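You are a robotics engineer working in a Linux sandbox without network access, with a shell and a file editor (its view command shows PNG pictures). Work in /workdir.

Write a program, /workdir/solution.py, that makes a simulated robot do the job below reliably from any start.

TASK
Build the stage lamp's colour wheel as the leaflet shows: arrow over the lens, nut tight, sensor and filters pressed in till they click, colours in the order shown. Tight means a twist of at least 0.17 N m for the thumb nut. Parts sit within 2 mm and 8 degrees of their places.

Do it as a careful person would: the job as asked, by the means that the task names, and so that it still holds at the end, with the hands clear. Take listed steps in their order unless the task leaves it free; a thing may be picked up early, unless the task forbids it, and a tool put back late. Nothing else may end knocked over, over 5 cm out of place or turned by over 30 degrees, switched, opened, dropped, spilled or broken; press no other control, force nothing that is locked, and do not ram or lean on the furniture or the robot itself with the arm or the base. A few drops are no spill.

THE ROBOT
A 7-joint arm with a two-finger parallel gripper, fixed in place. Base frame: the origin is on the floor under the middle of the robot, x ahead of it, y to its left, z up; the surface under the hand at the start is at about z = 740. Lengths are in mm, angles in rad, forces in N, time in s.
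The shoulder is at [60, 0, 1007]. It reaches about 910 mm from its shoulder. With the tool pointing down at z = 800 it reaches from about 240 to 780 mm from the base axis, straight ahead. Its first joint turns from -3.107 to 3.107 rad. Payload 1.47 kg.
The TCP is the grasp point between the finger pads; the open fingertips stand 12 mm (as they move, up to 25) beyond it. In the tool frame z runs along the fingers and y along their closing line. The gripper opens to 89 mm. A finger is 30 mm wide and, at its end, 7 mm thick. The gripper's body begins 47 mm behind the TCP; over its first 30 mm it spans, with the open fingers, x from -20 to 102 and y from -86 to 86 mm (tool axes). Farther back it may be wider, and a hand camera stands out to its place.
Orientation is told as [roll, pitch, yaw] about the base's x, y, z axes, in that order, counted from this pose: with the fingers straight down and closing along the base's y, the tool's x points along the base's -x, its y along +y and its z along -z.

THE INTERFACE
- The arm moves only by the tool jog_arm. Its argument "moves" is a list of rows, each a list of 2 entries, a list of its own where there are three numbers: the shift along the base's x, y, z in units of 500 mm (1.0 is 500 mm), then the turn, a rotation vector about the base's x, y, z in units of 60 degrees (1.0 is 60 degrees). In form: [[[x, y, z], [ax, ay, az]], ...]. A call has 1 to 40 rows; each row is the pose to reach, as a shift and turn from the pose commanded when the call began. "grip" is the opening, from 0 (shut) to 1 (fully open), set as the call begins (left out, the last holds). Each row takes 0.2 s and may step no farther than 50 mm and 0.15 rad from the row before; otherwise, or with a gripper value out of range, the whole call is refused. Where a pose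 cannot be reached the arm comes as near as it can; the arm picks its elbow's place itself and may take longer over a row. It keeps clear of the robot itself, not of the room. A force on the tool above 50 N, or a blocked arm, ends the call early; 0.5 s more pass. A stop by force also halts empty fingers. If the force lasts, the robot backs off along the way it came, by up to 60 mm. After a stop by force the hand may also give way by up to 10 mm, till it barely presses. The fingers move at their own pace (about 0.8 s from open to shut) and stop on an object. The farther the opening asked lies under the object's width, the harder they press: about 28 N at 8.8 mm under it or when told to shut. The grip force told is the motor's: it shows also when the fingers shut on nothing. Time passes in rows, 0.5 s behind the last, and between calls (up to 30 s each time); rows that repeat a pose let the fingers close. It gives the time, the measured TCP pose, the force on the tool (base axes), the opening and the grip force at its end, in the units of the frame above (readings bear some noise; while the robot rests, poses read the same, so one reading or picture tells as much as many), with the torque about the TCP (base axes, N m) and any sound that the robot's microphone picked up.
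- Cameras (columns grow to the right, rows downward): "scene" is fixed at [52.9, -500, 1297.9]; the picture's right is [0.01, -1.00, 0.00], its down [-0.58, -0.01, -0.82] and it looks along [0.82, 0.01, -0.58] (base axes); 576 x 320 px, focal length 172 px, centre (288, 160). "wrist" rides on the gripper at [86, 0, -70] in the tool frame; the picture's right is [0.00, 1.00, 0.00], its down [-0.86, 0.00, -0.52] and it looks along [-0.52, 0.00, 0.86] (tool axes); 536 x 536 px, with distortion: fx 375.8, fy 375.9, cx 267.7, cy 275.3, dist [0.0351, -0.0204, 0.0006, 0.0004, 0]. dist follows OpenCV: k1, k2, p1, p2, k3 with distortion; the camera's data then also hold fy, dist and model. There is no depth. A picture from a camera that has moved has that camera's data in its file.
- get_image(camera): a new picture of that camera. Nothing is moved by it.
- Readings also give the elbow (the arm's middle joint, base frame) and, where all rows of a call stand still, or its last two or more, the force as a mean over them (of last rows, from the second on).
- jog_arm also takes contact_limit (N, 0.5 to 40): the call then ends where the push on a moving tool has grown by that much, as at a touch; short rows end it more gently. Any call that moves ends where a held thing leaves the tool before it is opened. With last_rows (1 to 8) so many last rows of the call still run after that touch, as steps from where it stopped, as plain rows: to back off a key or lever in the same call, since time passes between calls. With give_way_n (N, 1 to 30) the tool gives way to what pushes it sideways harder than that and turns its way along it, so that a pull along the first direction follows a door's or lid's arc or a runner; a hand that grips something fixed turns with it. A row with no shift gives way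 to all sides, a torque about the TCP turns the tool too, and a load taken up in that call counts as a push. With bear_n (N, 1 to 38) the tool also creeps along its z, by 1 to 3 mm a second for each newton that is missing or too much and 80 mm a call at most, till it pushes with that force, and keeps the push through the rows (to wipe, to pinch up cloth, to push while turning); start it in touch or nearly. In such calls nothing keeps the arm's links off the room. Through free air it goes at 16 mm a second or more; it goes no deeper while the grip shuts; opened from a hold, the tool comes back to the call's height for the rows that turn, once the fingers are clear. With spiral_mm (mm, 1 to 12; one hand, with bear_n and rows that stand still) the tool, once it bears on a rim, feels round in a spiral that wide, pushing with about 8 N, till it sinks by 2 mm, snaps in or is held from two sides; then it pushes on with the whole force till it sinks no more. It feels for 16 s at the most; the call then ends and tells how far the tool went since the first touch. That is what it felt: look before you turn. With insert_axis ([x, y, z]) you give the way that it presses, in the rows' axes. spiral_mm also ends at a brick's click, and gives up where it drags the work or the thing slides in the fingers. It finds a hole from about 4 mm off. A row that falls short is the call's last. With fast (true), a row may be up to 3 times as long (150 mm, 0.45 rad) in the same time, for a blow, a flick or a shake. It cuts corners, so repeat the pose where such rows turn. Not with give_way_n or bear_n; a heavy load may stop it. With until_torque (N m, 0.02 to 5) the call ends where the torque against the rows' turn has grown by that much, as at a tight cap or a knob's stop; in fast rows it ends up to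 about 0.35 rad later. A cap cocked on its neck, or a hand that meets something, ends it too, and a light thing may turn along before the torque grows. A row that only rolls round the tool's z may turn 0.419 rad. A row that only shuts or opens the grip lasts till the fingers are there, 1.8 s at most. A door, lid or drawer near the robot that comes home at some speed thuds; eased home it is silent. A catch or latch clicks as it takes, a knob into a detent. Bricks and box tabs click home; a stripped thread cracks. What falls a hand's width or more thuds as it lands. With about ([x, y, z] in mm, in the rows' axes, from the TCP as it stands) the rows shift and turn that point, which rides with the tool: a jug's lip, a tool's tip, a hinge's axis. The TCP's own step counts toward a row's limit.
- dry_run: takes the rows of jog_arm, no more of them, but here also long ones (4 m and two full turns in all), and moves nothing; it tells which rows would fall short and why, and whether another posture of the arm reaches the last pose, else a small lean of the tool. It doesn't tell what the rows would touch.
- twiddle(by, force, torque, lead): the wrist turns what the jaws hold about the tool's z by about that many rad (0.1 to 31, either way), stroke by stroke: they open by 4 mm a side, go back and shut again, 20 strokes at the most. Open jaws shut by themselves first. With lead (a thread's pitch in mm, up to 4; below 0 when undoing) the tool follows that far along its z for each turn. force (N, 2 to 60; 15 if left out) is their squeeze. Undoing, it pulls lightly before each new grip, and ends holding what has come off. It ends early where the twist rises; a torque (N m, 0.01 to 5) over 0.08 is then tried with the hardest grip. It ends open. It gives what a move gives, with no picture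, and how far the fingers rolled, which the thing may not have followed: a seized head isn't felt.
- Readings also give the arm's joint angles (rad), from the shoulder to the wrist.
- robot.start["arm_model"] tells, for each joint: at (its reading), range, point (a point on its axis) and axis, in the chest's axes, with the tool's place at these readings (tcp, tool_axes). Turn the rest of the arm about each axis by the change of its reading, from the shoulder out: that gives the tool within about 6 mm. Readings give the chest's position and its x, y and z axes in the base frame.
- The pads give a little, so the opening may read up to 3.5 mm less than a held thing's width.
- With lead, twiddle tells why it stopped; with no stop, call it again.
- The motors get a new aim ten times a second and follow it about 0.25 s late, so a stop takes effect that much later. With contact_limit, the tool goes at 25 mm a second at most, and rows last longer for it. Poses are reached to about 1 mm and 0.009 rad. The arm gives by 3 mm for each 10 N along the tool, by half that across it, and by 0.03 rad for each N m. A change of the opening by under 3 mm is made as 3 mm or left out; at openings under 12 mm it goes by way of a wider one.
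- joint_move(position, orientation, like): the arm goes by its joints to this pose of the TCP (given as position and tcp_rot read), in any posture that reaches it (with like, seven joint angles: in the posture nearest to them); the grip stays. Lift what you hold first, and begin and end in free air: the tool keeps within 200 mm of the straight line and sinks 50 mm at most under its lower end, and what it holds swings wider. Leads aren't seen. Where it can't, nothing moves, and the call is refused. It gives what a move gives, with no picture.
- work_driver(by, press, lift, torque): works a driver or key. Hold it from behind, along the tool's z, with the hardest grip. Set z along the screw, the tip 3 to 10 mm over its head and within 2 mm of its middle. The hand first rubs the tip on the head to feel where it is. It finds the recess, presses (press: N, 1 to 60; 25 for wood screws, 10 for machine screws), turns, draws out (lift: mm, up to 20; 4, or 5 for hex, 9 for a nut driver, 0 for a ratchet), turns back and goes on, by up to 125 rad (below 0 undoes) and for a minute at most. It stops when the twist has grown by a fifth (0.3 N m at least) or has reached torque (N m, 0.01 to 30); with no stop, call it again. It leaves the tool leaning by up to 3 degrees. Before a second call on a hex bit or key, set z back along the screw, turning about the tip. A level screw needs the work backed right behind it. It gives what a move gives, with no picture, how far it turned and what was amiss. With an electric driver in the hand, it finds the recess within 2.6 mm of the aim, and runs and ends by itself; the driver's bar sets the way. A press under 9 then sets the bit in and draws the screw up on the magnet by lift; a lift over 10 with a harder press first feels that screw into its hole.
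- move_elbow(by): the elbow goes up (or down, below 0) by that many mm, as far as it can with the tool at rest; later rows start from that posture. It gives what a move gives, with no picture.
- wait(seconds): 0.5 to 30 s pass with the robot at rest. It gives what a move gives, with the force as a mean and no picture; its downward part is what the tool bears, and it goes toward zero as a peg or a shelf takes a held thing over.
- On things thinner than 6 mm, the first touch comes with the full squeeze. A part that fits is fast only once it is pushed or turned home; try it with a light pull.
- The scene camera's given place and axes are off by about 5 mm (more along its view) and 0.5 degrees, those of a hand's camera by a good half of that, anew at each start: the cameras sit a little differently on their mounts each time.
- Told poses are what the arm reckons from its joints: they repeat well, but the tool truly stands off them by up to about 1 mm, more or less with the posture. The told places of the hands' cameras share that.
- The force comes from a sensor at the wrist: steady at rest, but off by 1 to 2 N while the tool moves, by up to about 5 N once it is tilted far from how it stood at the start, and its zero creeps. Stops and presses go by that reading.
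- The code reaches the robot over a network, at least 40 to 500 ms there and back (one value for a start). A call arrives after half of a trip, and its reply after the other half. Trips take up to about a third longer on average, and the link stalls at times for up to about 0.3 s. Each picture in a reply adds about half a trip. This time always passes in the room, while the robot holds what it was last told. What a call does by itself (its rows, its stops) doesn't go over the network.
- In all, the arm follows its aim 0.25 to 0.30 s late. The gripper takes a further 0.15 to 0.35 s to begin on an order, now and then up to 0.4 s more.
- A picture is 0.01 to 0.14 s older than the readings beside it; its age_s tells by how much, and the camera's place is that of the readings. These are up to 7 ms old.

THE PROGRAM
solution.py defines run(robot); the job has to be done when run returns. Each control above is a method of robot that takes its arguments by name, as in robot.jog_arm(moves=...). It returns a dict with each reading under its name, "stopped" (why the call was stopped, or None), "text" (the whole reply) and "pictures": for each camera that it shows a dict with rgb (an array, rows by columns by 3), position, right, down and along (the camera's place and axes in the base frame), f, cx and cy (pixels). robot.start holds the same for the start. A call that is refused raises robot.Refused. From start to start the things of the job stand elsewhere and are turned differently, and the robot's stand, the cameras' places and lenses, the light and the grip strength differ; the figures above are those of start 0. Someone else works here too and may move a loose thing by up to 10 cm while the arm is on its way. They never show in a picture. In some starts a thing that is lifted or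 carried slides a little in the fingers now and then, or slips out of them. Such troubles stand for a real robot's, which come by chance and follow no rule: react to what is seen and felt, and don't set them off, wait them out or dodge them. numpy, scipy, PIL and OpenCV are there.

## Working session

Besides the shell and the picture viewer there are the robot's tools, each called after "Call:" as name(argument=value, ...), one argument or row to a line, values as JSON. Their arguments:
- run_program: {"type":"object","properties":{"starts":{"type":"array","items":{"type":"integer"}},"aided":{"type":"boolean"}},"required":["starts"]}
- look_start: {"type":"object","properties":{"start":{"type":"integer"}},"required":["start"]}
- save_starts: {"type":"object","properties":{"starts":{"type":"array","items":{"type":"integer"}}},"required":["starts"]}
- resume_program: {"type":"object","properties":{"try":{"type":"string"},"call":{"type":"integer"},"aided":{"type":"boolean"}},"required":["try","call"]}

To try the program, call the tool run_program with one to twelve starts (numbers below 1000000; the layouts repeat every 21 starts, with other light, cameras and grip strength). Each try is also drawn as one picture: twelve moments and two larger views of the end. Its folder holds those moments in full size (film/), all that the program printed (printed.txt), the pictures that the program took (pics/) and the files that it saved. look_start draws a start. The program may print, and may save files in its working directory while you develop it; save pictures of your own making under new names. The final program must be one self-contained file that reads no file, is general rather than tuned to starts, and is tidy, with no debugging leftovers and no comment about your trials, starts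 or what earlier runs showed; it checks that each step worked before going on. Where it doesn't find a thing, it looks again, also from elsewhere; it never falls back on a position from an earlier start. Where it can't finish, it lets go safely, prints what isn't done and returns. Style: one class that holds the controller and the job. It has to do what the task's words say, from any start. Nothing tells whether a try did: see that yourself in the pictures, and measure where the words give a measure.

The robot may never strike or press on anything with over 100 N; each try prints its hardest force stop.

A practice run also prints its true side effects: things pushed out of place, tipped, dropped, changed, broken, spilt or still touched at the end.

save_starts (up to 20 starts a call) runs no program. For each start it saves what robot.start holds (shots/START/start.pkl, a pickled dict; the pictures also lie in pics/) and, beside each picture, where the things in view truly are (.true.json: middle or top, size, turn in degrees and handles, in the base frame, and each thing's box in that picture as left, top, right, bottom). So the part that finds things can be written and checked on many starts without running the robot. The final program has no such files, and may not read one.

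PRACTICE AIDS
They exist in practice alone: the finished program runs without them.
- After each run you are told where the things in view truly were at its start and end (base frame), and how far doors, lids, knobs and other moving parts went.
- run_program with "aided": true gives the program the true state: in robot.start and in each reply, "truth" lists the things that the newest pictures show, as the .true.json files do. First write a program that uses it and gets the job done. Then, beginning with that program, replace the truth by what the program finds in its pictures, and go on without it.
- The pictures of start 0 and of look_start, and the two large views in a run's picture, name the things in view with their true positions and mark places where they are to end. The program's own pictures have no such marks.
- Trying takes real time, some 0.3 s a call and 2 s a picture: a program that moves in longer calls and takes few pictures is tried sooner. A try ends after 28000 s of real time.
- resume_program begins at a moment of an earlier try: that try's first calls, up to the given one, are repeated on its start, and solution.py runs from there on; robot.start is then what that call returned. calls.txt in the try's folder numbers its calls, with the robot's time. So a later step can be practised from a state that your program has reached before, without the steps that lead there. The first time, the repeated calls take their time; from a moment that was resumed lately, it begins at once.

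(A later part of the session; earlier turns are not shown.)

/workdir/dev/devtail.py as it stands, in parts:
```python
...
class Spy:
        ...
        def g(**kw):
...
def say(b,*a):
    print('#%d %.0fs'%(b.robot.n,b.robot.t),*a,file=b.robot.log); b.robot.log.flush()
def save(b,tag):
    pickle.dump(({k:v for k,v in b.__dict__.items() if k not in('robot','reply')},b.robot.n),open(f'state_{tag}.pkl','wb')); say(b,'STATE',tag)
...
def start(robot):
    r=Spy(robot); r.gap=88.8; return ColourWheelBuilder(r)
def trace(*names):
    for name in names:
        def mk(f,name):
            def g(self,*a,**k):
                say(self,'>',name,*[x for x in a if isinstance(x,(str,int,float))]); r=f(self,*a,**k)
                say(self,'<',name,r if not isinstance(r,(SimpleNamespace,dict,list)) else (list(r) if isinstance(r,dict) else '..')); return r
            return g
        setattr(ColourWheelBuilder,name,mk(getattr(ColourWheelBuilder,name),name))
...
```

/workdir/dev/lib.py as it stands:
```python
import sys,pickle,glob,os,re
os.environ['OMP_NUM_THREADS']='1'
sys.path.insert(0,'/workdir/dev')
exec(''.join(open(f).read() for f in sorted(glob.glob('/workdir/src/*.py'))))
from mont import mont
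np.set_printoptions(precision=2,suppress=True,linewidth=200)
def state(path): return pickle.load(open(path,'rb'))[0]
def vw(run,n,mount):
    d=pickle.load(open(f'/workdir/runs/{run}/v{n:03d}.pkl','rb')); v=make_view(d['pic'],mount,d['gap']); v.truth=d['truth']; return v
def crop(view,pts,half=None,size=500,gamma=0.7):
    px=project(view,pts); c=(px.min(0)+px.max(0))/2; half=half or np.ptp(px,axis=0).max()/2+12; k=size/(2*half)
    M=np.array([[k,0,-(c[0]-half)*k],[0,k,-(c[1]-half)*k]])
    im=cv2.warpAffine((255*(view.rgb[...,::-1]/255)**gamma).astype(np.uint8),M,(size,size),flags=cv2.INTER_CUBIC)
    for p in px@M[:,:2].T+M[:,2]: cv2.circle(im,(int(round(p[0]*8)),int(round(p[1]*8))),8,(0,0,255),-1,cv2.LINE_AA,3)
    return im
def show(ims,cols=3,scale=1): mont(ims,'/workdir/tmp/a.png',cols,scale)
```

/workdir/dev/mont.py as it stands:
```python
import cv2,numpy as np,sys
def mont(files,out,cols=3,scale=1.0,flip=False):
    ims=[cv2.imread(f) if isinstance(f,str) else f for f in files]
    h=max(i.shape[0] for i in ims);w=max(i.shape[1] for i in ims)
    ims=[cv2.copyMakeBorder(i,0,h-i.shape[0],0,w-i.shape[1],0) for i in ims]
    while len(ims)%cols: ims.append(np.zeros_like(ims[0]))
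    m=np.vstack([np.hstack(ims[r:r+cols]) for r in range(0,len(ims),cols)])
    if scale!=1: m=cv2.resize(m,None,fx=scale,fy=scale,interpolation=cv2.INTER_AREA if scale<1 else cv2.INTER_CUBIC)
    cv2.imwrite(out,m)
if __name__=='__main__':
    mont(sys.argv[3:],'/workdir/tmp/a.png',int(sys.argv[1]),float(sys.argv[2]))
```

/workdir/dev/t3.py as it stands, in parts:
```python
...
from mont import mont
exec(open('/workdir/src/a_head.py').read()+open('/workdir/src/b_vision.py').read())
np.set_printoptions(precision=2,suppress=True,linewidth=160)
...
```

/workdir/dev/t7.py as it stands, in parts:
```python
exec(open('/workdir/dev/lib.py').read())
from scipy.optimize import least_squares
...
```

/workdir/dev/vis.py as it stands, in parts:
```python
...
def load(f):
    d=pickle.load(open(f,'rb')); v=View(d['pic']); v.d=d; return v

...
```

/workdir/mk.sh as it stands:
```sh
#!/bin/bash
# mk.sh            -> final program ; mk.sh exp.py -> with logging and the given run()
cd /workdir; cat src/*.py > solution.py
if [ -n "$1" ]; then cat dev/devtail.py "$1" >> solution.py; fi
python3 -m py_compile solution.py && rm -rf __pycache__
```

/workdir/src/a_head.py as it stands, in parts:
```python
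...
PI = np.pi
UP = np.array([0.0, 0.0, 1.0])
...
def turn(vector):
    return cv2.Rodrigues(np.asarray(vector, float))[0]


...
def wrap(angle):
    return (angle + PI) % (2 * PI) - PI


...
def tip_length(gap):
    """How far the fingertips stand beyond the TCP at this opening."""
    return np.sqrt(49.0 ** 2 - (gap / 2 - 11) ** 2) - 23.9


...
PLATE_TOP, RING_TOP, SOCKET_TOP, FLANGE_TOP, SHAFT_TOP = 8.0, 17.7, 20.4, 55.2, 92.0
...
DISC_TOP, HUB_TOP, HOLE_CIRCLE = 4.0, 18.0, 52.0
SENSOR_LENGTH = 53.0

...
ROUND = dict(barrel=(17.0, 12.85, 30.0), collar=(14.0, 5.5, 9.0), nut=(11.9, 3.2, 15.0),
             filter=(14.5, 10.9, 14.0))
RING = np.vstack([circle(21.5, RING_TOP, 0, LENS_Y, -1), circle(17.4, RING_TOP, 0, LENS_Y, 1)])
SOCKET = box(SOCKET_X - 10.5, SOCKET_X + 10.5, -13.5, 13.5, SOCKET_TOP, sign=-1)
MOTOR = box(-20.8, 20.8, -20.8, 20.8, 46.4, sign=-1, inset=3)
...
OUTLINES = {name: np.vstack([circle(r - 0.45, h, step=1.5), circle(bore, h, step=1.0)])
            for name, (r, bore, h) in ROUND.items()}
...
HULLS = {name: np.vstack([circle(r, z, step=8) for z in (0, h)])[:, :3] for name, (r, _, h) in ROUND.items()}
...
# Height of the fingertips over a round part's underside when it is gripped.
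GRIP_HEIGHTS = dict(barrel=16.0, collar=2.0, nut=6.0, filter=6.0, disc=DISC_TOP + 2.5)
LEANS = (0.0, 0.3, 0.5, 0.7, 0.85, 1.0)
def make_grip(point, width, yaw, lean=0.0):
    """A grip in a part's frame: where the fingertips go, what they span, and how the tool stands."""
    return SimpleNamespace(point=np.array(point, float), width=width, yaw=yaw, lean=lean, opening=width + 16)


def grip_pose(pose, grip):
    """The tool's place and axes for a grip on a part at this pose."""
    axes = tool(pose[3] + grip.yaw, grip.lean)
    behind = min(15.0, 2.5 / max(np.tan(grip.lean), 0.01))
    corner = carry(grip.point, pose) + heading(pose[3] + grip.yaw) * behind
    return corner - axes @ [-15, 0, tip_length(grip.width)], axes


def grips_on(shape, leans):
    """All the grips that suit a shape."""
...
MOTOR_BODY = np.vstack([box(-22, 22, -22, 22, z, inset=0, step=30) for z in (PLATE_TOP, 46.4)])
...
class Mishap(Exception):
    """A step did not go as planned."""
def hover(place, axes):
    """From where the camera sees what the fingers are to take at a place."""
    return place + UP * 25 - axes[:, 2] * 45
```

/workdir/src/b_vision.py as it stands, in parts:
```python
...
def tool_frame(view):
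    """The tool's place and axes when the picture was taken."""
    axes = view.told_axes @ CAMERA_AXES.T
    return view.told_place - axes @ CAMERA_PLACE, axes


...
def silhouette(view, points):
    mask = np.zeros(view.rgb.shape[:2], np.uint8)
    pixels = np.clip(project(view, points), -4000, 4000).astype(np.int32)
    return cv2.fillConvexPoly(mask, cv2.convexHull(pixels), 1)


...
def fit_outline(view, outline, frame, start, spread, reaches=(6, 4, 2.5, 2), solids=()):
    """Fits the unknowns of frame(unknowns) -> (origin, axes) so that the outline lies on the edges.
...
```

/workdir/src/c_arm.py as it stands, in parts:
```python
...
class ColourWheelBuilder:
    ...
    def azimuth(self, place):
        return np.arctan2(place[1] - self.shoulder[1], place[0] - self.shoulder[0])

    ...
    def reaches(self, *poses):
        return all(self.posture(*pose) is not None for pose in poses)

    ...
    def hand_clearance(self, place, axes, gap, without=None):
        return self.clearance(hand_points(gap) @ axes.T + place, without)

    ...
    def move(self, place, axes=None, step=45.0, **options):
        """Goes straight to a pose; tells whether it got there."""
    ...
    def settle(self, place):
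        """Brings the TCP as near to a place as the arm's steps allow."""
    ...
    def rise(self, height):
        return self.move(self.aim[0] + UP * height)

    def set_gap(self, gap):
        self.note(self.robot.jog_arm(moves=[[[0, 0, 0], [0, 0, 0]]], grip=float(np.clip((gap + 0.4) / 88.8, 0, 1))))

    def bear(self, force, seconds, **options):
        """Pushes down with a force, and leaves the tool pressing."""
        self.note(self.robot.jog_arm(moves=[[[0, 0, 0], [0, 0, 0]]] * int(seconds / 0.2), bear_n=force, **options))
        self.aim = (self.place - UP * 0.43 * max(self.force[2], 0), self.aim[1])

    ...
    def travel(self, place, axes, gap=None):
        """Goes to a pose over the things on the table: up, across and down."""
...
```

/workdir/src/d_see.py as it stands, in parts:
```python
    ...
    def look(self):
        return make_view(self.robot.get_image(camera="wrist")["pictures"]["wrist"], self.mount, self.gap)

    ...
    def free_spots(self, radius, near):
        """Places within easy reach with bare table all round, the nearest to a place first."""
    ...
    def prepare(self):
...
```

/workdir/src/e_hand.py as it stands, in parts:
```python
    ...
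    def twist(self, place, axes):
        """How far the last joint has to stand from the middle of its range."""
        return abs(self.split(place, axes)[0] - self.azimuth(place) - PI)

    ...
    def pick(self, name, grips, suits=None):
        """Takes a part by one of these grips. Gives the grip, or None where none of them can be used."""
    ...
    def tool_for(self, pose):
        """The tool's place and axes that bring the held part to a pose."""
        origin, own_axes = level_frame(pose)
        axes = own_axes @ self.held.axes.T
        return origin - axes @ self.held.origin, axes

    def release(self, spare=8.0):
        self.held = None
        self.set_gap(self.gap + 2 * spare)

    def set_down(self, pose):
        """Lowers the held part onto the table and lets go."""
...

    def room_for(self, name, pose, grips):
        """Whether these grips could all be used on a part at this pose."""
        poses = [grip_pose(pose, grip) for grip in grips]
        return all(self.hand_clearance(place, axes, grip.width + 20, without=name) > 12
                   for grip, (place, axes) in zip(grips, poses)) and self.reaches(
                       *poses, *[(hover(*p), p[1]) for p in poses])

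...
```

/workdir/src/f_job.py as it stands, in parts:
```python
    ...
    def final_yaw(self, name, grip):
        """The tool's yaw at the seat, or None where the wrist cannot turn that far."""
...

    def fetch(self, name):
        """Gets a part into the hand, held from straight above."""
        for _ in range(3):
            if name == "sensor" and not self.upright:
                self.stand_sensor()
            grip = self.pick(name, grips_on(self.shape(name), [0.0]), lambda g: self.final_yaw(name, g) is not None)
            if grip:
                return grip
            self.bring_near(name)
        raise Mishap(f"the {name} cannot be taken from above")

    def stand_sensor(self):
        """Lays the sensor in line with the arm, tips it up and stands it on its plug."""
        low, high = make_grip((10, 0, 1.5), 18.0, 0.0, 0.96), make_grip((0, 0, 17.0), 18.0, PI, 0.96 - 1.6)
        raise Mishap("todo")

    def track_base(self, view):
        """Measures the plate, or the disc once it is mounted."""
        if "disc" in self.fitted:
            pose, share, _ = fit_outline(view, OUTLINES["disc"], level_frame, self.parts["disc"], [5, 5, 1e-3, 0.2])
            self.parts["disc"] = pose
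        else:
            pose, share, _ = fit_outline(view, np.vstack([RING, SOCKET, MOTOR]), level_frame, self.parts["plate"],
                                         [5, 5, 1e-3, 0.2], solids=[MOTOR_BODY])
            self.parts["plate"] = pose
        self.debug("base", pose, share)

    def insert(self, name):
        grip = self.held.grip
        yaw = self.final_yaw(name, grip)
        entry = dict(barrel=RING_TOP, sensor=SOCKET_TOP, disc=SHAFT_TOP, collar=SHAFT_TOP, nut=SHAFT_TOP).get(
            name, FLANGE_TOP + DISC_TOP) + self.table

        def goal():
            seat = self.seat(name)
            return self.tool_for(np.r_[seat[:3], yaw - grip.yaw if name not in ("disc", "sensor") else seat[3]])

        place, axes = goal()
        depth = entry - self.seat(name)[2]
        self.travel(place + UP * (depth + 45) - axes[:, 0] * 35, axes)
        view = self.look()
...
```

```bash
cd /workdir && cat runs/012_start2/log.txt | cut -c1-330
```

```text
#98 302s jog_a1 {'grip': 0.12} p[574.9, 98.9, 855.5] r[0.007, -0.002, -2.431] F[-0.1, -0.4, 0.2] gap 23.2/28.3 q[ 0.   0.3  0.2  2.  -0.1  0.8 -0.5]   
#98 302s [0.07, -0.05, 0.07]
#99 302s jog_a1  p[575.0, 98.9, 855.5] r[0.007, -0.002, -2.435] F[-0.2, -0.5, 0.2] gap 23.2/28.4 q[ 0.   0.3  0.2  2.  -0.1  0.8 -0.5]   
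#99 302s [0.05, -0.07, 0.25]
#100 303s jog_a1  p[575.0, 98.9, 855.5] r[0.007, -0.002, -2.456] F[-0.1, -0.6, 0.2] gap 23.2/27.6 q[ 0.1  0.3  0.2  2.  -0.1  0.8 -0.4]   
#100 303s [0.13, -0.03, 0.25]
#101 304s jog_a1  p[575.1, 98.9, 855.5] r[0.007, -0.002, -2.475] F[0.0, -0.7, 0.3] gap 23.2/28.4 q[ 0.1  0.3  0.1  2.  -0.1  0.9 -0.4]   
#101 304s [0.15, -0.01, 0.25]
#102 305s jog_a1  p[575.1, 99.0, 855.5] r[0.007, -0.001, -2.489] F[0.0, -0.8, 0.2] gap 23.7/28.0 q[ 0.1  0.3  0.1  2.  -0.1  0.9 -0.4]   
#102 305s [0.09, -0.04, 0.33]
#103 306s jog_a1  p[575.2, 99.0, 855.5] r[0.007, -0.002, -2.508] F[-0.2, -0.7, 0.2] gap 23.7/27.4 q[ 0.1  0.3  0.1  2.  -0.1  0.9 -0.4]   
#103 306s [0.12, -0.05, 0.23]
#104 306s jog_a1  p[575.2, 99.0, 855.5] r[0.005, -0.001, -2.52] F[-0.2, -0.5, 0.2] gap 23.7/28.3 q[ 0.1  0.3  0.1  2.  -0.1  0.9 -0.4]   
#104 306s [-0.02, -0.08, 0.34]
#105 307s jog_a1  p[575.2, 99.0, 855.5] r[0.006, -0.002, -2.538] F[-0.3, -0.6, 0.2] gap 23.7/27.9 q[ 0.1  0.3  0.1  2.  -0.1  0.9 -0.4]   
#105 307s [0.13, -0.06, 0.35]
#106 308s jog_a1  p[575.3, 99.0, 855.5] r[0.005, -0.002, -2.56] F[-0.2, -0.7, 0.2] gap 23.7/28.0 q[ 0.1  0.3  0.1  2.  -0.1  0.9 -0.3]   
#106 308s [0.06, -0.07, 0.34]
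#107 image
#107 308s {'nut': ([574.0, 99.0, 829.0], 54.0), 'plate': ([583.0, 84.0, 786.0], -96.0), 'disc': ([574.0, 99.0, 804.0], -96.0)}
#108 309s jog_a1 {'grip': 0.39} p[575.3, 99.0, 855.4] r[0.005, -0.002, -2.569] F[-0.4, -0.2, 0.0] gap 34.4/0.1 q[ 0.1  0.3  0.1  2.  -0.1  0.9 -0.3]   
#108 309s [0.03, -0.07, 0.02]
#109 319s twidd {'by': 3, 'force': 15, 'torque': 0.3, 'lead': 1.0} p[574.0, 99.0, 855.5] r[-0.007, 0.002, 0.714] F[-0.5, -0.4, 0.1] gap 35.6/0.0 q[ 0.4  0.3 -0.3  2.   0.1  0.8  2.5]  {'fingers rolled': 3.002, 'strokes': 2} 
#110 image
#110 319s {'nut': ([574.0, 99.0, 829.0], 53.0), 'plate': ([583.0, 84.0, 786.0], -96.0), 'disc': ([574.0, 99.0, 804.0], -96.0)}
#111 344s twidd {'by': 3, 'force': 15, 'torque': 0.45, 'lead': 1.0} p[574.3, 98.5, 855.3] r[-0.009, 0.004, 0.854] F[-0.7, -0.3, 0.4] gap 35.6/0.0 q[ 0.4  0.3 -0.3  2.   0.1  0.8  2.4]  {'fingers rolled': 3.002, 'strokes': 3} 
#112 image
#112 344s {'nut': ([574.0, 99.0, 829.0], 52.0), 'plate': ([583.0, 84.0, 786.0], -96.0), 'disc': ([574.0, 99.0, 804.0], -96.0)}
#113 368s twidd {'by': 3, 'force': 15, 'torque': 0.7, 'lead': 1.0} p[574.9, 99.1, 854.7] r[-0.005, 0.005, 0.998] F[-0.5, -0.2, 0.3] gap 36.0/0.1 q[ 0.4  0.3 -0.2  2.   0.1  0.9  2.3]  {'fingers rolled': 3.002, 'strokes': 3} 
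#114 image
#114 368s {'nut': ([574.0, 99.0, 829.0], 52.0), 'plate': ([583.0, 84.0, 786.0], -96.0), 'disc': ([574.0, 99.0, 804.0], -96.0)}
#115 390s twidd {'by': 3, 'force': 15, 'torque': 1.0, 'lead': 1.0} p[574.8, 98.6, 854.9] r[-0.007, 0.003, 1.14] F[-0.5, -0.3, 0.5] gap 36.4/0.0 q[ 0.4  0.3 -0.2  2.   0.1  0.8  2.1]  {'fingers rolled': 3.002, 'strokes': 3} 
#116 image
#116 390s {'nut': ([574.0, 99.0, 829.0], 51.0), 'plate': ([583.0, 84.0, 786.0], -96.0), 'disc': ([574.0, 99.0, 804.0], -96.0)}
```

```bash
cd /workdir && python3 - <<'E'
p='src/a_head.py'; s=open(p).read()
s=s.replace("barrel=16.0, collar","barrel=19.0, collar").replace("SENSOR_LENGTH = 53.0","SENSOR_LENGTH = 54.0")
s+='''

# The lying sensor is taken with the hand far over its green end, so that it can be tipped up.
TIPPING_GRIP = make_grip((10, 0, 1.5), 18.0, 0.0, 0.96)
# The standing sensor's origin and axes in the lying sensor's frame; its green end lies 2 degrees low.
STANDING_ORIGIN = np.array([-27.0, 0.0, 7.8])
STANDING_AXES = turn([0, np.radians(2), 0]) @ np.array([[0.0, 0, 1], [0, -1, 0], [1, 0, 0]])
'''
open(p,'w').write(s)

p='src/e_hand.py'; s=open(p).read()
a=s.index("    def room_for(")
s=s[:a]+'''    def find_room(self, yaw, then=None):
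        """A pose on bare table for the held part, turned by yaw from the arm's line.

        The hand must have room to put it there, and then to take it by another grip.
        """
        size = np.abs(self.held.hull[:, :2]).max()
        for spot in self.free_spots(max(size + 20, 45), self.place):
            pose = np.r_[spot, self.azimuth(spot) + yaw]
            poses = [self.tool_for(pose)] + ([grip_pose(pose, then)] if then else [])
            if all(self.hand_clearance(*p, self.gap + 20) > 15 and self.reaches(p, (hover(*p), p[1])) for p in poses):
                return pose
        raise Mishap(f"there is no room for the {self.held.name}")

    def bring_near(self, name):
        """Moves a part to a free place where it can be taken from straight above."""
        grip = self.pick(name, grips_on(self.shape(name), LEANS))
        if grip is None:
            raise Mishap(f"the {name} cannot be reached")
        self.set_down(self.find_room(PI - grip.yaw))

    def stand_sensor(self):
        """Takes the lying sensor one step on: within reach, in line with the arm, or up on its plug."""
        if self.pick("sensor", [TIPPING_GRIP], lambda g: self.twist(*grip_pose(self.parts["sensor"], g)) < 0.2):
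            held = self.held
            held.origin, held.axes = held.origin + held.axes @ STANDING_ORIGIN, held.axes @ STANDING_AXES
            held.hull, self.upright = HULLS["upright"], True
            self.set_down(self.find_room(0.0))
        elif self.pick("sensor", grips_on("sensor", [0.0]), lambda g: abs(wrap(g.yaw)) < 2):
            self.set_down(self.find_room(PI, TIPPING_GRIP))
        else:
            self.bring_near("sensor")
'''
open(p,'w').write(s)

p='src/f_job.py'; s=open(p).read()
a=s.index("    def fetch(")
s=s[:a]+'''    def fetch(self, name):
        """Gets a part into the hand, held from straight above."""
        for _ in range(6):
            if self.shape(name) == "sensor":
                self.stand_sensor()
            elif self.pick(name, grips_on(self.shape(name), [0.0]), lambda g: self.final_yaw(name, g) is not None):
                return
            else:
                self.bring_near(name)
        raise Mishap(f"the {name} cannot be taken from above")

    def track_base(self, view):
        """Measures the plate, or the disc once it is mounted."""
        if "disc" in self.fitted:
            pose, share, _ = fit_outline(view, OUTLINES["disc"], level_frame, self.parts["disc"], [5, 5, 1e-3, 0.2])
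            self.parts["disc"] = pose
        else:
            pose, share, _ = fit_outline(view, np.vstack([RING, SOCKET, MOTOR]), level_frame, self.parts["plate"],
                                         [5, 5, 1e-3, 0.2], solids=[MOTOR_BODY])
            self.parts["plate"] = pose
        self.debug("base", pose, share)

    def measure_held(self, view):
        held, (place, axes) = self.held, tool_frame(view)
        close = SimpleNamespace(**vars(view))
        close.clear = np.ones_like(view.clear)

        def frame(v):
            return place + axes @ (held.origin + v[:3]), axes @ turn(v[3:] / 100) @ held.axes

        shape = self.shape(held.name)
        values, share, _ = fit_outline(view if shape == "disc" else close, OUTLINES[shape], frame, np.zeros(6), [1, 1, 1, 0.5, 2, 1e-3 if shape in ROUND else 2])
        self.debug("in hand", values, share)
        view.clear &= 1 - silhouette(view, (held.hull @ held.axes.T + held.origin) @ axes.T + place)

    def insert(self, name):
        grip = self.held.grip
        yaw = self.final_yaw(name, grip)
        entry = dict(barrel=RING_TOP, sensor=SOCKET_TOP, disc=SHAFT_TOP, collar=SHAFT_TOP, nut=SHAFT_TOP).get(
            name, FLANGE_TOP + DISC_TOP) + self.table

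        def goal():
            seat = self.seat(name)
            return self.tool_for(np.r_[seat[:3], yaw - grip.yaw if name not in ("disc", "sensor") else seat[3]])

        place, axes = goal()
        depth = entry - self.seat(name)[2]
        height = self.table + (150 if name in ("collar", "nut", "disc") else 112) - self.seat(name)[2]
        self.travel(place + UP * height - axes[:, 0] * (95 if name == "disc" else 10), axes)
        view = self.look()
        self.measure_held(view)
        self.track_base(view)
        place, axes = goal()
        self.move(place + UP * height, axes)
        self.move(place + UP * (depth + 4))
        self.settle(place + UP * (depth + 4))
        self.move(place - UP * 3, step=1.5, contact_limit=5)
        self.debug("touch", self.place - place)
        return place
'''
open(p,'w').write(s)
E
cat > dev/e2.py <<'E'
trace('pick','insert','bring_near','set_down')
def run(robot):
    b=start(robot); b.prepare(); say(b,b.table,b.mount); save(b,'prep')
    b.fetch('barrel'); place=b.insert('barrel')
    b.bear(10,1); say(b,b.place-place)
    b.release(); b.rise(60); b.look(); b.fitted.append('barrel'); save(b,'barrel')
    b.fetch('sensor'); place=b.insert('sensor'); save(b,'sensor'); b.look()
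    b.bear(8,1); say(b,b.place-place)
    b.release(); b.rise(50); b.look(); b.set_gap(0); b.move(b.aim[0]-UP*45,step=2,contact_limit=3)
    for f in (10,20,30,37): b.bear(f,1.6); say(b,b.place[2]-tip_length(b.gap)-b.table)
    b.rise(50); b.set_gap(50); b.look()
E
./mk.sh dev/e2.py
```

```text
(no output)
```

Call:
run_program(
  starts=[2],
  aided=true,
)

```text
start 2: the program ran to its end; ended at 154 s after 90 calls; force stops 0; side effects: none; picture: runs/013_start2/film.png
truly, at the start (base frame, mm): motor plate middle [583.0, 84.0, 786.0], turned -96.0 degrees; lens barrel middle [407.0, 80.0, 755.0], turned 65.0 degrees; wheel disc middle [680.0, 340.0, 749.0], turned -90.0 degrees; clamp collar middle [564.0, -275.0, 744.0], turned -106.0 degrees; wheel sensor middle [679.0, -94.0, 747.0], turned 92.0 degrees; thumb nut middle [521.0, 460.0, 747.0], turned 98.0 degrees; red filter middle [690.0, -219.0, 747.0], turned 84.0 degrees; orange filter middle [520.0, 379.0, 747.0], turned -58.0 degrees; yellow filter middle [526.0, -148.0, 747.0], turned -27.0 degrees; green filter middle [507.0, 322.0, 747.0], turned -10.0 degrees; teal filter middle [467.0, 495.0, 747.0], turned -96.0 degrees; blue filter middle [700.0, -17.0, 747.0], turned 162.0 degrees; purple filter middle [722.0, 186.0, 747.0], turned -158.0 degrees; pink filter middle [510.0, 238.0, 747.0], turned -6.0 degrees
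truly, at the end (base frame, mm): motor plate middle [583.0, 84.0, 786.0], turned -96.0 degrees; lens barrel middle [627.0, 93.0, 764.0], turned 48.0 degrees; wheel disc middle [680.0, 340.0, 749.0], turned -90.0 degrees; wheel sensor middle [565.0, 7.0, 776.0], turned -97.0 degrees; thumb nut middle [521.0, 460.0, 747.0], turned 98.0 degrees; orange filter middle [520.0, 379.0, 747.0], turned -58.0 degrees; green filter middle [507.0, 322.0, 747.0], turned -10.0 degrees; teal filter middle [467.0, 495.0, 747.0], turned -96.0 degrees; blue filter middle [700.0, -17.0, 747.0], turned 162.0 degrees; purple filter middle [722.0, 186.0, 747.0], turned -158.0 degrees; pink filter middle [510.0, 238.0, 747.0], turned -6.0 degrees; leaflet middle [863.0, 72.0, 873.0], turned -90.0 degrees
```

```bash
cd /workdir && sed -n '/STATE prep/,$p' runs/013_start2/log.txt | cut -c1-215; grep -B1 'STATE prep' runs/013_start2/log.txt; cat runs/013_start2/printed.txt
```

```text
#21 43s STATE prep
#21 43s > pick barrel
#22 61s jog_a17 {'grip': 0.57} p[406.5, 79.4, 852.6] r[0.0, 0.002, -2.969] F[0.0, 0.5, 0.3] gap 50.8/0.0 q[ 0.2 -0.2  0.   2.6  0.   0.7  0.1]   
#23 image
#23 61s locate barrel [407.26  78.91 739.68  -0.  ] 0.8590604026845637
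#24 62s jog_a2  p[407.5, 77.9, 799.9] r[0.0, -0.007, -2.972] F[0.2, 0.3, 0.3] gap 50.8/0.1 q[ 0.2 -0.   0.   2.6  0.   0.5  0.1]   
#25 63s jog_a1  p[408.1, 79.3, 800.1] r[0.0, -0.005, -2.972] F[0.0, 0.5, 0.4] gap 50.8/0.1 q[ 0.2 -0.   0.   2.6  0.   0.5  0.1]   
#26 64s jog_a1  p[407.2, 79.1, 801.1] r[0.0, -0.005, -2.972] F[0.1, 0.4, 0.3] gap 50.8/0.0 q[ 0.2 -0.   0.   2.6  0.   0.5  0.1]   
#27 65s jog_a5 {'contact_limit': 5} p[407.3, 79.0, 783.3] r[0.0, -0.005, -2.972] F[0.0, 0.3, 0.3] gap 50.8/0.2 q[0.2 0.  0.  2.7 0.  0.5 0.1]   
#28 67s jog_a1 {'grip': 0.27} p[407.2, 79.0, 783.4] r[0.0, -0.007, -2.972] F[-0.1, 0.1, 0.3] gap 33.6/26.5 q[0.2 0.  0.  2.7 0.  0.5 0.1]   
#28 67s held [ 0.35  0.   43.72]
#29 68s jog_a1  p[406.6, 79.1, 803.5] r[0.0, -0.005, -2.972] F[0.0, 0.5, 0.0] gap 33.6/27.4 q[ 0.2 -0.1  0.   2.6  0.   0.6  0.1]   
#29 68s < pick ..
#29 68s > insert barrel
#30 69s jog_a2  p[406.3, 79.4, 887.2] r[0.0, -0.007, -2.972] F[0.0, 0.2, -0.1] gap 33.6/27.0 q[ 0.2 -0.3  0.   2.6  0.   0.9  0.1]   
#31 71s jog_a5  p[616.5, 93.5, 895.1] r[-0.001, -0.012, 3.03] F[0.2, 0.4, -0.1] gap 33.6/27.7 q[ 0.2  0.4 -0.   1.7  0.   1.   0.3]   
#32 image
#32 71s in hand [ 0.14  0.2  -0.67 -0.22 -0.38  0.  ] 0.9865771812080537
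#32 71s base [574.89  97.85 739.68   4.61] 0.9296482412060302
#33 72s jog_a1  p[626.1, 92.3, 896.1] r[-0.002, -0.009, 3.03] F[-0.2, 0.3, -0.2] gap 33.6/27.1 q[ 0.2  0.4 -0.   1.7  0.   1.   0.3]   
#34 73s jog_a3  p[625.9, 92.7, 805.6] r[-0.002, -0.009, 3.032] F[-0.2, 0.0, -0.3] gap 33.6/27.4 q[ 0.2  0.5 -0.   1.8  0.   0.8  0.3]   
#35 74s jog_a1  p[626.5, 92.5, 804.9] r[-0.002, -0.01, 3.032] F[-0.2, 0.4, -0.1] gap 33.6/28.2 q[ 0.2  0.5 -0.   1.8  0.   0.8  0.3]   
#36 77s jog_a12 {'contact_limit': 5} p[626.8, 92.4, 792.1] r[-0.002, -0.01, 3.032] F[-0.1, 0.2, 0.7] gap 33.6/28.0 q[ 0.2  0.6 -0.   1.8  0.   0.8  0.3] stopped in row 12: the force on the tool changed by as much as
#36 77s touch [0.24 0.03 0.7 ]
#36 77s < insert [626.56  92.37 791.4 ]
#37 78s jog_a5 {'bear_n': 10} p[627.0, 92.4, 792.1] r[-0.004, -0.009, 3.03] F[-5.1, -0.6, 9.3] gap 33.6/27.7 q[ 0.2  0.6 -0.   1.8  0.   0.8  0.3]   
#37 78s [0.44 0.03 0.7 ]
#38 80s jog_a1 {'grip': 0.56} p[626.8, 92.4, 792.1] r[-0.002, -0.01, 3.032] F[0.1, 0.4, 0.4] gap 49.6/0.1 q[ 0.2  0.6 -0.   1.8  0.   0.8  0.3]   
#39 81s jog_a2  p[626.6, 92.7, 846.7] r[-0.002, -0.01, 3.032] F[-0.1, 0.2, 0.2] gap 49.6/0.0 q[ 0.2  0.5 -0.   1.7  0.   0.9  0.3]   
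#40 image
#40 81s STATE barrel
#40 81s > pick sensor
#40 81s < pick None
#40 81s > pick sensor
#41 83s jog_a5 {'grip': 0.79} p[676.9, -92.4, 833.8] r[-0.002, -0.005, 3.142] F[0.1, 0.7, 0.0] gap 70.8/0.1 q[-0.1  0.7 -0.1  1.5  0.   1.  -0.2]   
#42 image
#42 83s locate sensor [678.2  -95.73 739.68   1.6 ] 0.8181818181818182
#43 84s jog_a2  p[678.6, -96.1, 783.4] r[0.002, -0.004, -3.112] F[0.0, 0.3, 0.7] gap 70.8/0.1 q[-0.1  0.7 -0.   1.5  0.   0.9 -0.2]   
#44 86s jog_a5 {'contact_limit': 5} p[678.1, -96.0, 763.1] r[0.002, -0.004, -3.114] F[0.1, 0.3, 0.2] gap 70.8/0.1 q[-0.1  0.8 -0.   1.5  0.   0.8 -0.2]   
#45 87s jog_a1 {'grip': 0.5} p[678.0, -96.0, 763.0] r[0.002, -0.004, -3.114] F[-0.1, 0.1, 0.3] gap 54.0/23.1 q[-0.1  0.8 -0.   1.5  0.   0.8 -0.2]   
#45 87s held [ 0.3  -0.   23.32]
#46 88s jog_a1  p[677.6, -96.7, 781.3] r[0.0, -0.007, -3.114] F[-0.2, 0.3, -0.6] gap 54.0/23.1 q[-0.1  0.7 -0.   1.5  0.   0.9 -0.2]   
#46 88s < pick ..
#46 88s > set_down
#47 91s jog_a11  p[609.4, -100.5, 784.4] r[0.003, -0.011, -1.761] F[0.1, 0.2, 0.2] gap 54.0/23.2 q[-0.4  0.5  0.2  1.9 -0.2  0.7 -1.4]   
#48 94s jog_a14 {'contact_limit': 3} p[609.4, -101.1, 763.1] r[0.003, -0.01, -1.759] F[-0.1, 0.0, 0.6] gap 54.0/23.0 q[-0.4  0.6  0.2  1.9 -0.2  0.7 -1.4] stopped in row 14: the force on the tool changed by as much 
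#48 94s set down [-0.52 -0.9   0.1 ]
#49 96s jog_a1 {'grip': 0.79} p[609.3, -101.1, 763.1] r[0.003, -0.01, -1.759] F[0.1, 0.2, 0.3] gap 70.0/0.0 q[-0.4  0.6  0.2  1.9 -0.2  0.7 -1.4]   
#50 97s jog_a2  p[609.7, -100.5, 833.4] r[0.003, -0.01, -1.761] F[0.0, 0.4, 0.2] gap 70.0/0.0 q[-0.4  0.5  0.2  1.8 -0.2  0.8 -1.5]   
#50 97s < set_down None
#50 97s > pick sensor
#51 101s jog_a19 {'grip': 0.39} p[550.0, -89.4, 819.4] r[-0.01, 0.953, 2.95] F[0.2, 0.6, -0.9] gap 34.0/0.2 q[-0.3  0.5  0.1  2.7  0.  -1.  -0.1]   
#52 image
#52 101s locate sensor [ 608.04 -101.01  739.68    2.95] 0.8977272727272727
#53 102s jog_a2  p[585.0, -97.7, 786.3] r[-0.007, 0.955, 2.944] F[0.1, 0.4, -0.7] gap 34.0/0.1 q[-0.3  0.6  0.1  2.5  0.  -1.  -0.1]   
#54 103s jog_a1  p[584.5, -95.9, 786.3] r[-0.007, 0.955, 2.944] F[0.1, 0.5, -0.8] gap 34.0/0.1 q[-0.3  0.6  0.1  2.5  0.  -1.  -0.1]   
#55 104s jog_a1  p[584.5, -96.6, 786.2] r[-0.007, 0.955, 2.944] F[0.0, 0.5, -0.8] gap 34.0/0.1 q[-0.3  0.6  0.1  2.5  0.  -1.  -0.1]   
#56 106s jog_a5 {'contact_limit': 5} p[584.5, -96.5, 767.8] r[-0.007, 0.955, 2.944] F[0.0, 0.3, -0.7] gap 34.0/0.0 q[-0.3  0.7  0.1  2.5  0.  -1.  -0.1]   
#57 107s jog_a1 {'grip': 0.09} p[584.5, -96.6, 767.8] r[-0.007, 0.955, 2.944] F[0.1, 0.4, -0.8] gap 18.1/24.7 q[-0.3  0.7  0.1  2.5  0.  -1.  -0.1]   
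#57 107s held [-9.12 -0.   35.8 ]
#58 108s jog_a1  p[583.9, -96.5, 787.9] r[-0.007, 0.953, 2.944] F[0.0, 0.4, -1.0] gap 18.1/24.3 q[-0.3  0.6  0.1  2.5  0.  -1.  -0.1]   
#58 108s < pick ..
#58 108s > set_down
#59 109s jog_a1  p[584.1, -96.8, 811.9] r[-0.007, 0.955, 2.944] F[0.0, 0.5, -0.7] gap 18.1/24.5 q[-0.3  0.5  0.1  2.6  0.  -0.9 -0.1]   
#60 112s jog_a13  p[571.4, -83.1, 811.8] r[0.007, -0.658, 2.969] F[-0.4, 0.2, -0.6] gap 18.1/24.6 q[-0.1  0.9 -0.2  1.1  0.1  1.8 -0.1]   
#61 113s jog_a1  p[571.5, -83.6, 810.2] r[0.007, -0.656, 2.969] F[-0.6, 0.1, 0.1] gap 18.1/23.8 q[-0.1  0.9 -0.2  1.1  0.1  1.8 -0.1]   
#62 116s jog_a13 {'contact_limit': 3} p[571.7, -83.6, 790.7] r[0.007, -0.655, 2.969] F[-0.6, 0.1, 0.6] gap 18.1/24.8 q[-0.1  1.  -0.2  1.1  0.1  1.7 -0.1] stopped in row 12: the force on the tool changed by as much 
#62 116s set down [-0.1  -0.05  0.81]
#63 117s jog_a1 {'grip': 0.39} p[571.7, -83.6, 790.7] r[0.007, -0.655, 2.969] F[-0.4, 0.4, 0.2] gap 35.1/0.0 q[-0.1  1.  -0.2  1.1  0.1  1.7 -0.1]   
#64 118s jog_a2  p[599.1, -88.3, 851.2] r[0.007, -0.653, 2.968] F[-0.6, 0.3, -0.1] gap 35.1/0.1 q[-0.1  1.1 -0.2  0.7  0.1  2.  -0. ]   
#64 118s < set_down None
#64 118s > pick sensor
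#65 119s jog_a5 {'grip': 0.39} p[549.7, -79.8, 867.2] r[-0.002, -0.005, 2.981] F[-0.2, 0.3, 0.3] gap 35.1/0.0 q[ 0.   0.2 -0.2  2.1  0.1  0.9 -0. ]   
#66 image
#66 119s locate sensor [549.22 -79.41 739.68  -0.16] 0.6086956521739131
#67 120s jog_a1  p[549.5, -80.1, 824.5] r[-0.002, -0.007, 2.98] F[0.1, 0.3, 0.0] gap 35.1/0.0 q[ 0.   0.3 -0.2  2.1  0.1  0.7 -0.1]   
#68 121s jog_a1  p[549.3, -78.9, 824.6] r[-0.002, -0.007, 2.98] F[0.1, 0.1, 0.3] gap 35.1/0.0 q[ 0.   0.3 -0.2  2.1  0.1  0.7 -0.1]   
#69 123s jog_a7 {'contact_limit': 5} p[549.1, -79.2, 797.0] r[-0.002, -0.007, 2.98] F[-0.1, 0.1, 0.2] gap 35.1/0.1 q[ 0.   0.3 -0.2  2.1  0.1  0.7 -0.1]   
#70 125s jog_a1 {'grip': 0.09} p[549.1, -79.2, 797.1] r[-0.002, -0.007, 2.98] F[-0.2, 0.0, 0.2] gap 18.1/24.7 q[ 0.   0.3 -0.2  2.1  0.1  0.7 -0.1]   
#70 125s held [ 0.55  0.   57.42]
#71 125s jog_a1  p[548.8, -79.1, 817.1] r[-0.002, -0.009, 2.98] F[0.1, 0.2, -0.3] gap 18.1/24.5 q[ 0.   0.3 -0.2  2.1  0.1  0.7 -0.1]   
#71 125s < pick ..
#71 125s > insert sensor
#72 128s jog_a12  p[565.6, 16.8, 909.5] r[-0.005, -0.01, 1.461] F[-0.4, 0.2, -0.2] gap 18.1/24.8 q[ 0.3  0.2 -0.3  2.   0.1  1.   1.7]   
#73 image
#73 128s in hand [-1.07  0.35  1.79 -0.08  2.52  0.15] 0.6630434782608695
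#73 128s base [575.35  97.75 739.68   4.61] 0.71875
#74 129s jog_a1  p[565.0, 7.2, 909.1] r[-0.004, -0.01, 1.452] F[-0.3, 0.4, -0.2] gap 18.1/24.4 q[ 0.3  0.2 -0.3  2.   0.1  1.   1.6]   
#75 130s jog_a2  p[565.4, 6.9, 822.0] r[-0.005, -0.012, 1.454] F[0.0, 0.1, 0.0] gap 18.1/24.4 q[ 0.3  0.3 -0.3  2.1  0.1  0.7  1.6]   
#76 133s jog_a13 {'contact_limit': 5} p[565.4, 7.2, 807.3] r[-0.004, -0.01, 1.454] F[0.0, 0.3, 0.6] gap 18.1/24.4 q[ 0.3  0.4 -0.3  2.1  0.2  0.7  1.6] stopped in row 12: the force on the tool changed by as much as 
#76 133s touch [-0.    0.76  2.2 ]
#76 133s < insert [565.4    6.44 805.1 ]
#76 133s STATE sensor
#77 image
#78 135s jog_a5 {'bear_n': 8} p[565.6, 7.2, 807.1] r[-0.002, -0.01, 1.454] F[-3.8, 0.3, 8.1] gap 18.1/24.5 q[ 0.3  0.4 -0.3  2.1  0.2  0.7  1.6]   
#78 135s [0.2  0.76 2.  ]
#79 136s jog_a1 {'grip': 0.39} p[565.4, 7.2, 807.3] r[-0.004, -0.01, 1.454] F[0.0, 0.3, 0.3] gap 34.9/0.1 q[ 0.3  0.4 -0.3  2.1  0.2  0.7  1.6]   
#80 138s jog_a2  p[564.6, 7.2, 852.9] r[-0.005, -0.01, 1.454] F[-0.2, 0.3, -0.1] gap 34.9/0.0 q[ 0.3  0.3 -0.3  2.1  0.1  0.8  1.6]   
#81 image
#82 139s jog_a1 {'grip': 0.0} p[564.9, 7.2, 853.2] r[-0.005, -0.01, 1.454] F[-0.1, 0.2, 0.3] gap 0.0/22.1 q[ 0.3  0.3 -0.3  2.1  0.1  0.8  1.6]   
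#83 143s jog_a20 {'contact_limit': 3} p[565.6, 7.2, 828.3] r[-0.004, -0.01, 1.454] F[-0.3, 0.0, 0.6] gap 0.0/22.6 q[ 0.3  0.3 -0.3  2.1  0.1  0.8  1.6] stopped in row 15: the force on the tool changed by as much as 
#84 145s jog_a8 {'bear_n': 10} p[567.1, 6.8, 826.9] r[-0.009, -0.011, 1.454] F[-2.7, -0.7, 10.3] gap 0.0/22.7 q[ 0.3  0.3 -0.3  2.1  0.1  0.7  1.6]  {'heard': 'snap'} 
#84 145s 63.37032262240223
#85 147s jog_a8 {'bear_n': 20} p[567.1, 6.8, 826.8] r[-0.011, -0.009, 1.452] F[-6.7, -0.9, 19.3] gap 0.0/22.3 q[ 0.3  0.3 -0.3  2.1  0.1  0.7  1.6]   
#85 147s 63.270322622402205
#86 149s jog_a8 {'bear_n': 30} p[567.3, 6.8, 826.8] r[-0.012, -0.009, 1.447] F[-12.7, -0.8, 30.8] gap 0.0/22.1 q[ 0.3  0.3 -0.3  2.1  0.1  0.7  1.6]   
#86 149s 63.270322622402205
#87 151s jog_a8 {'bear_n': 37} p[567.5, 6.8, 826.8] r[-0.012, -0.01, 1.447] F[-15.6, -0.5, 36.5] gap 0.0/21.5 q[ 0.3  0.3 -0.3  2.1  0.1  0.7  1.6]   
#87 151s 63.270322622402205
#88 152s jog_a2  p[565.1, 7.3, 855.7] r[-0.005, -0.01, 1.454] F[-0.1, 0.2, 0.3] gap 0.0/22.3 q[ 0.3  0.3 -0.3  2.1  0.1  0.8  1.6]   
#89 154s jog_a1 {'grip': 0.57} p[565.5, 7.3, 856.0] r[-0.005, -0.01, 1.454] F[0.1, 0.4, 0.1] gap 50.4/0.1 q[ 0.3  0.3 -0.3  2.1  0.1  0.8  1.6]   
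#90 image
#21 43s 739.6803318323445 [-2.17 -0.72  8.09 -0.63 -2.64  6.73]
#21 43s STATE prep
```

```bash
cd /workdir && cat > dev/vm.py <<'E'
import sys; exec(open('/workdir/dev/lib.py').read())
# vm.py run cols scale n...
run=glob.glob('/workdir/runs/'+sys.argv[1]+'*')[0]
ims=[]
for n in sys.argv[4:]:
    d=pickle.load(open(f'{run}/v{int(n):03d}.pkl','rb')); im=np.ascontiguousarray((255*(d['pic']['rgb'][...,::-1]/255)**0.8).astype(np.uint8)); cv2.putText(im,n,(5,25),0,0.9,(0,255,255),2); ims.append(im)
show(ims,int(sys.argv[2]),float(sys.argv[3]))
E
python3 dev/vm.py 013 3 0.9 52 66 73 77 81 90
```

```text
(no output)
```

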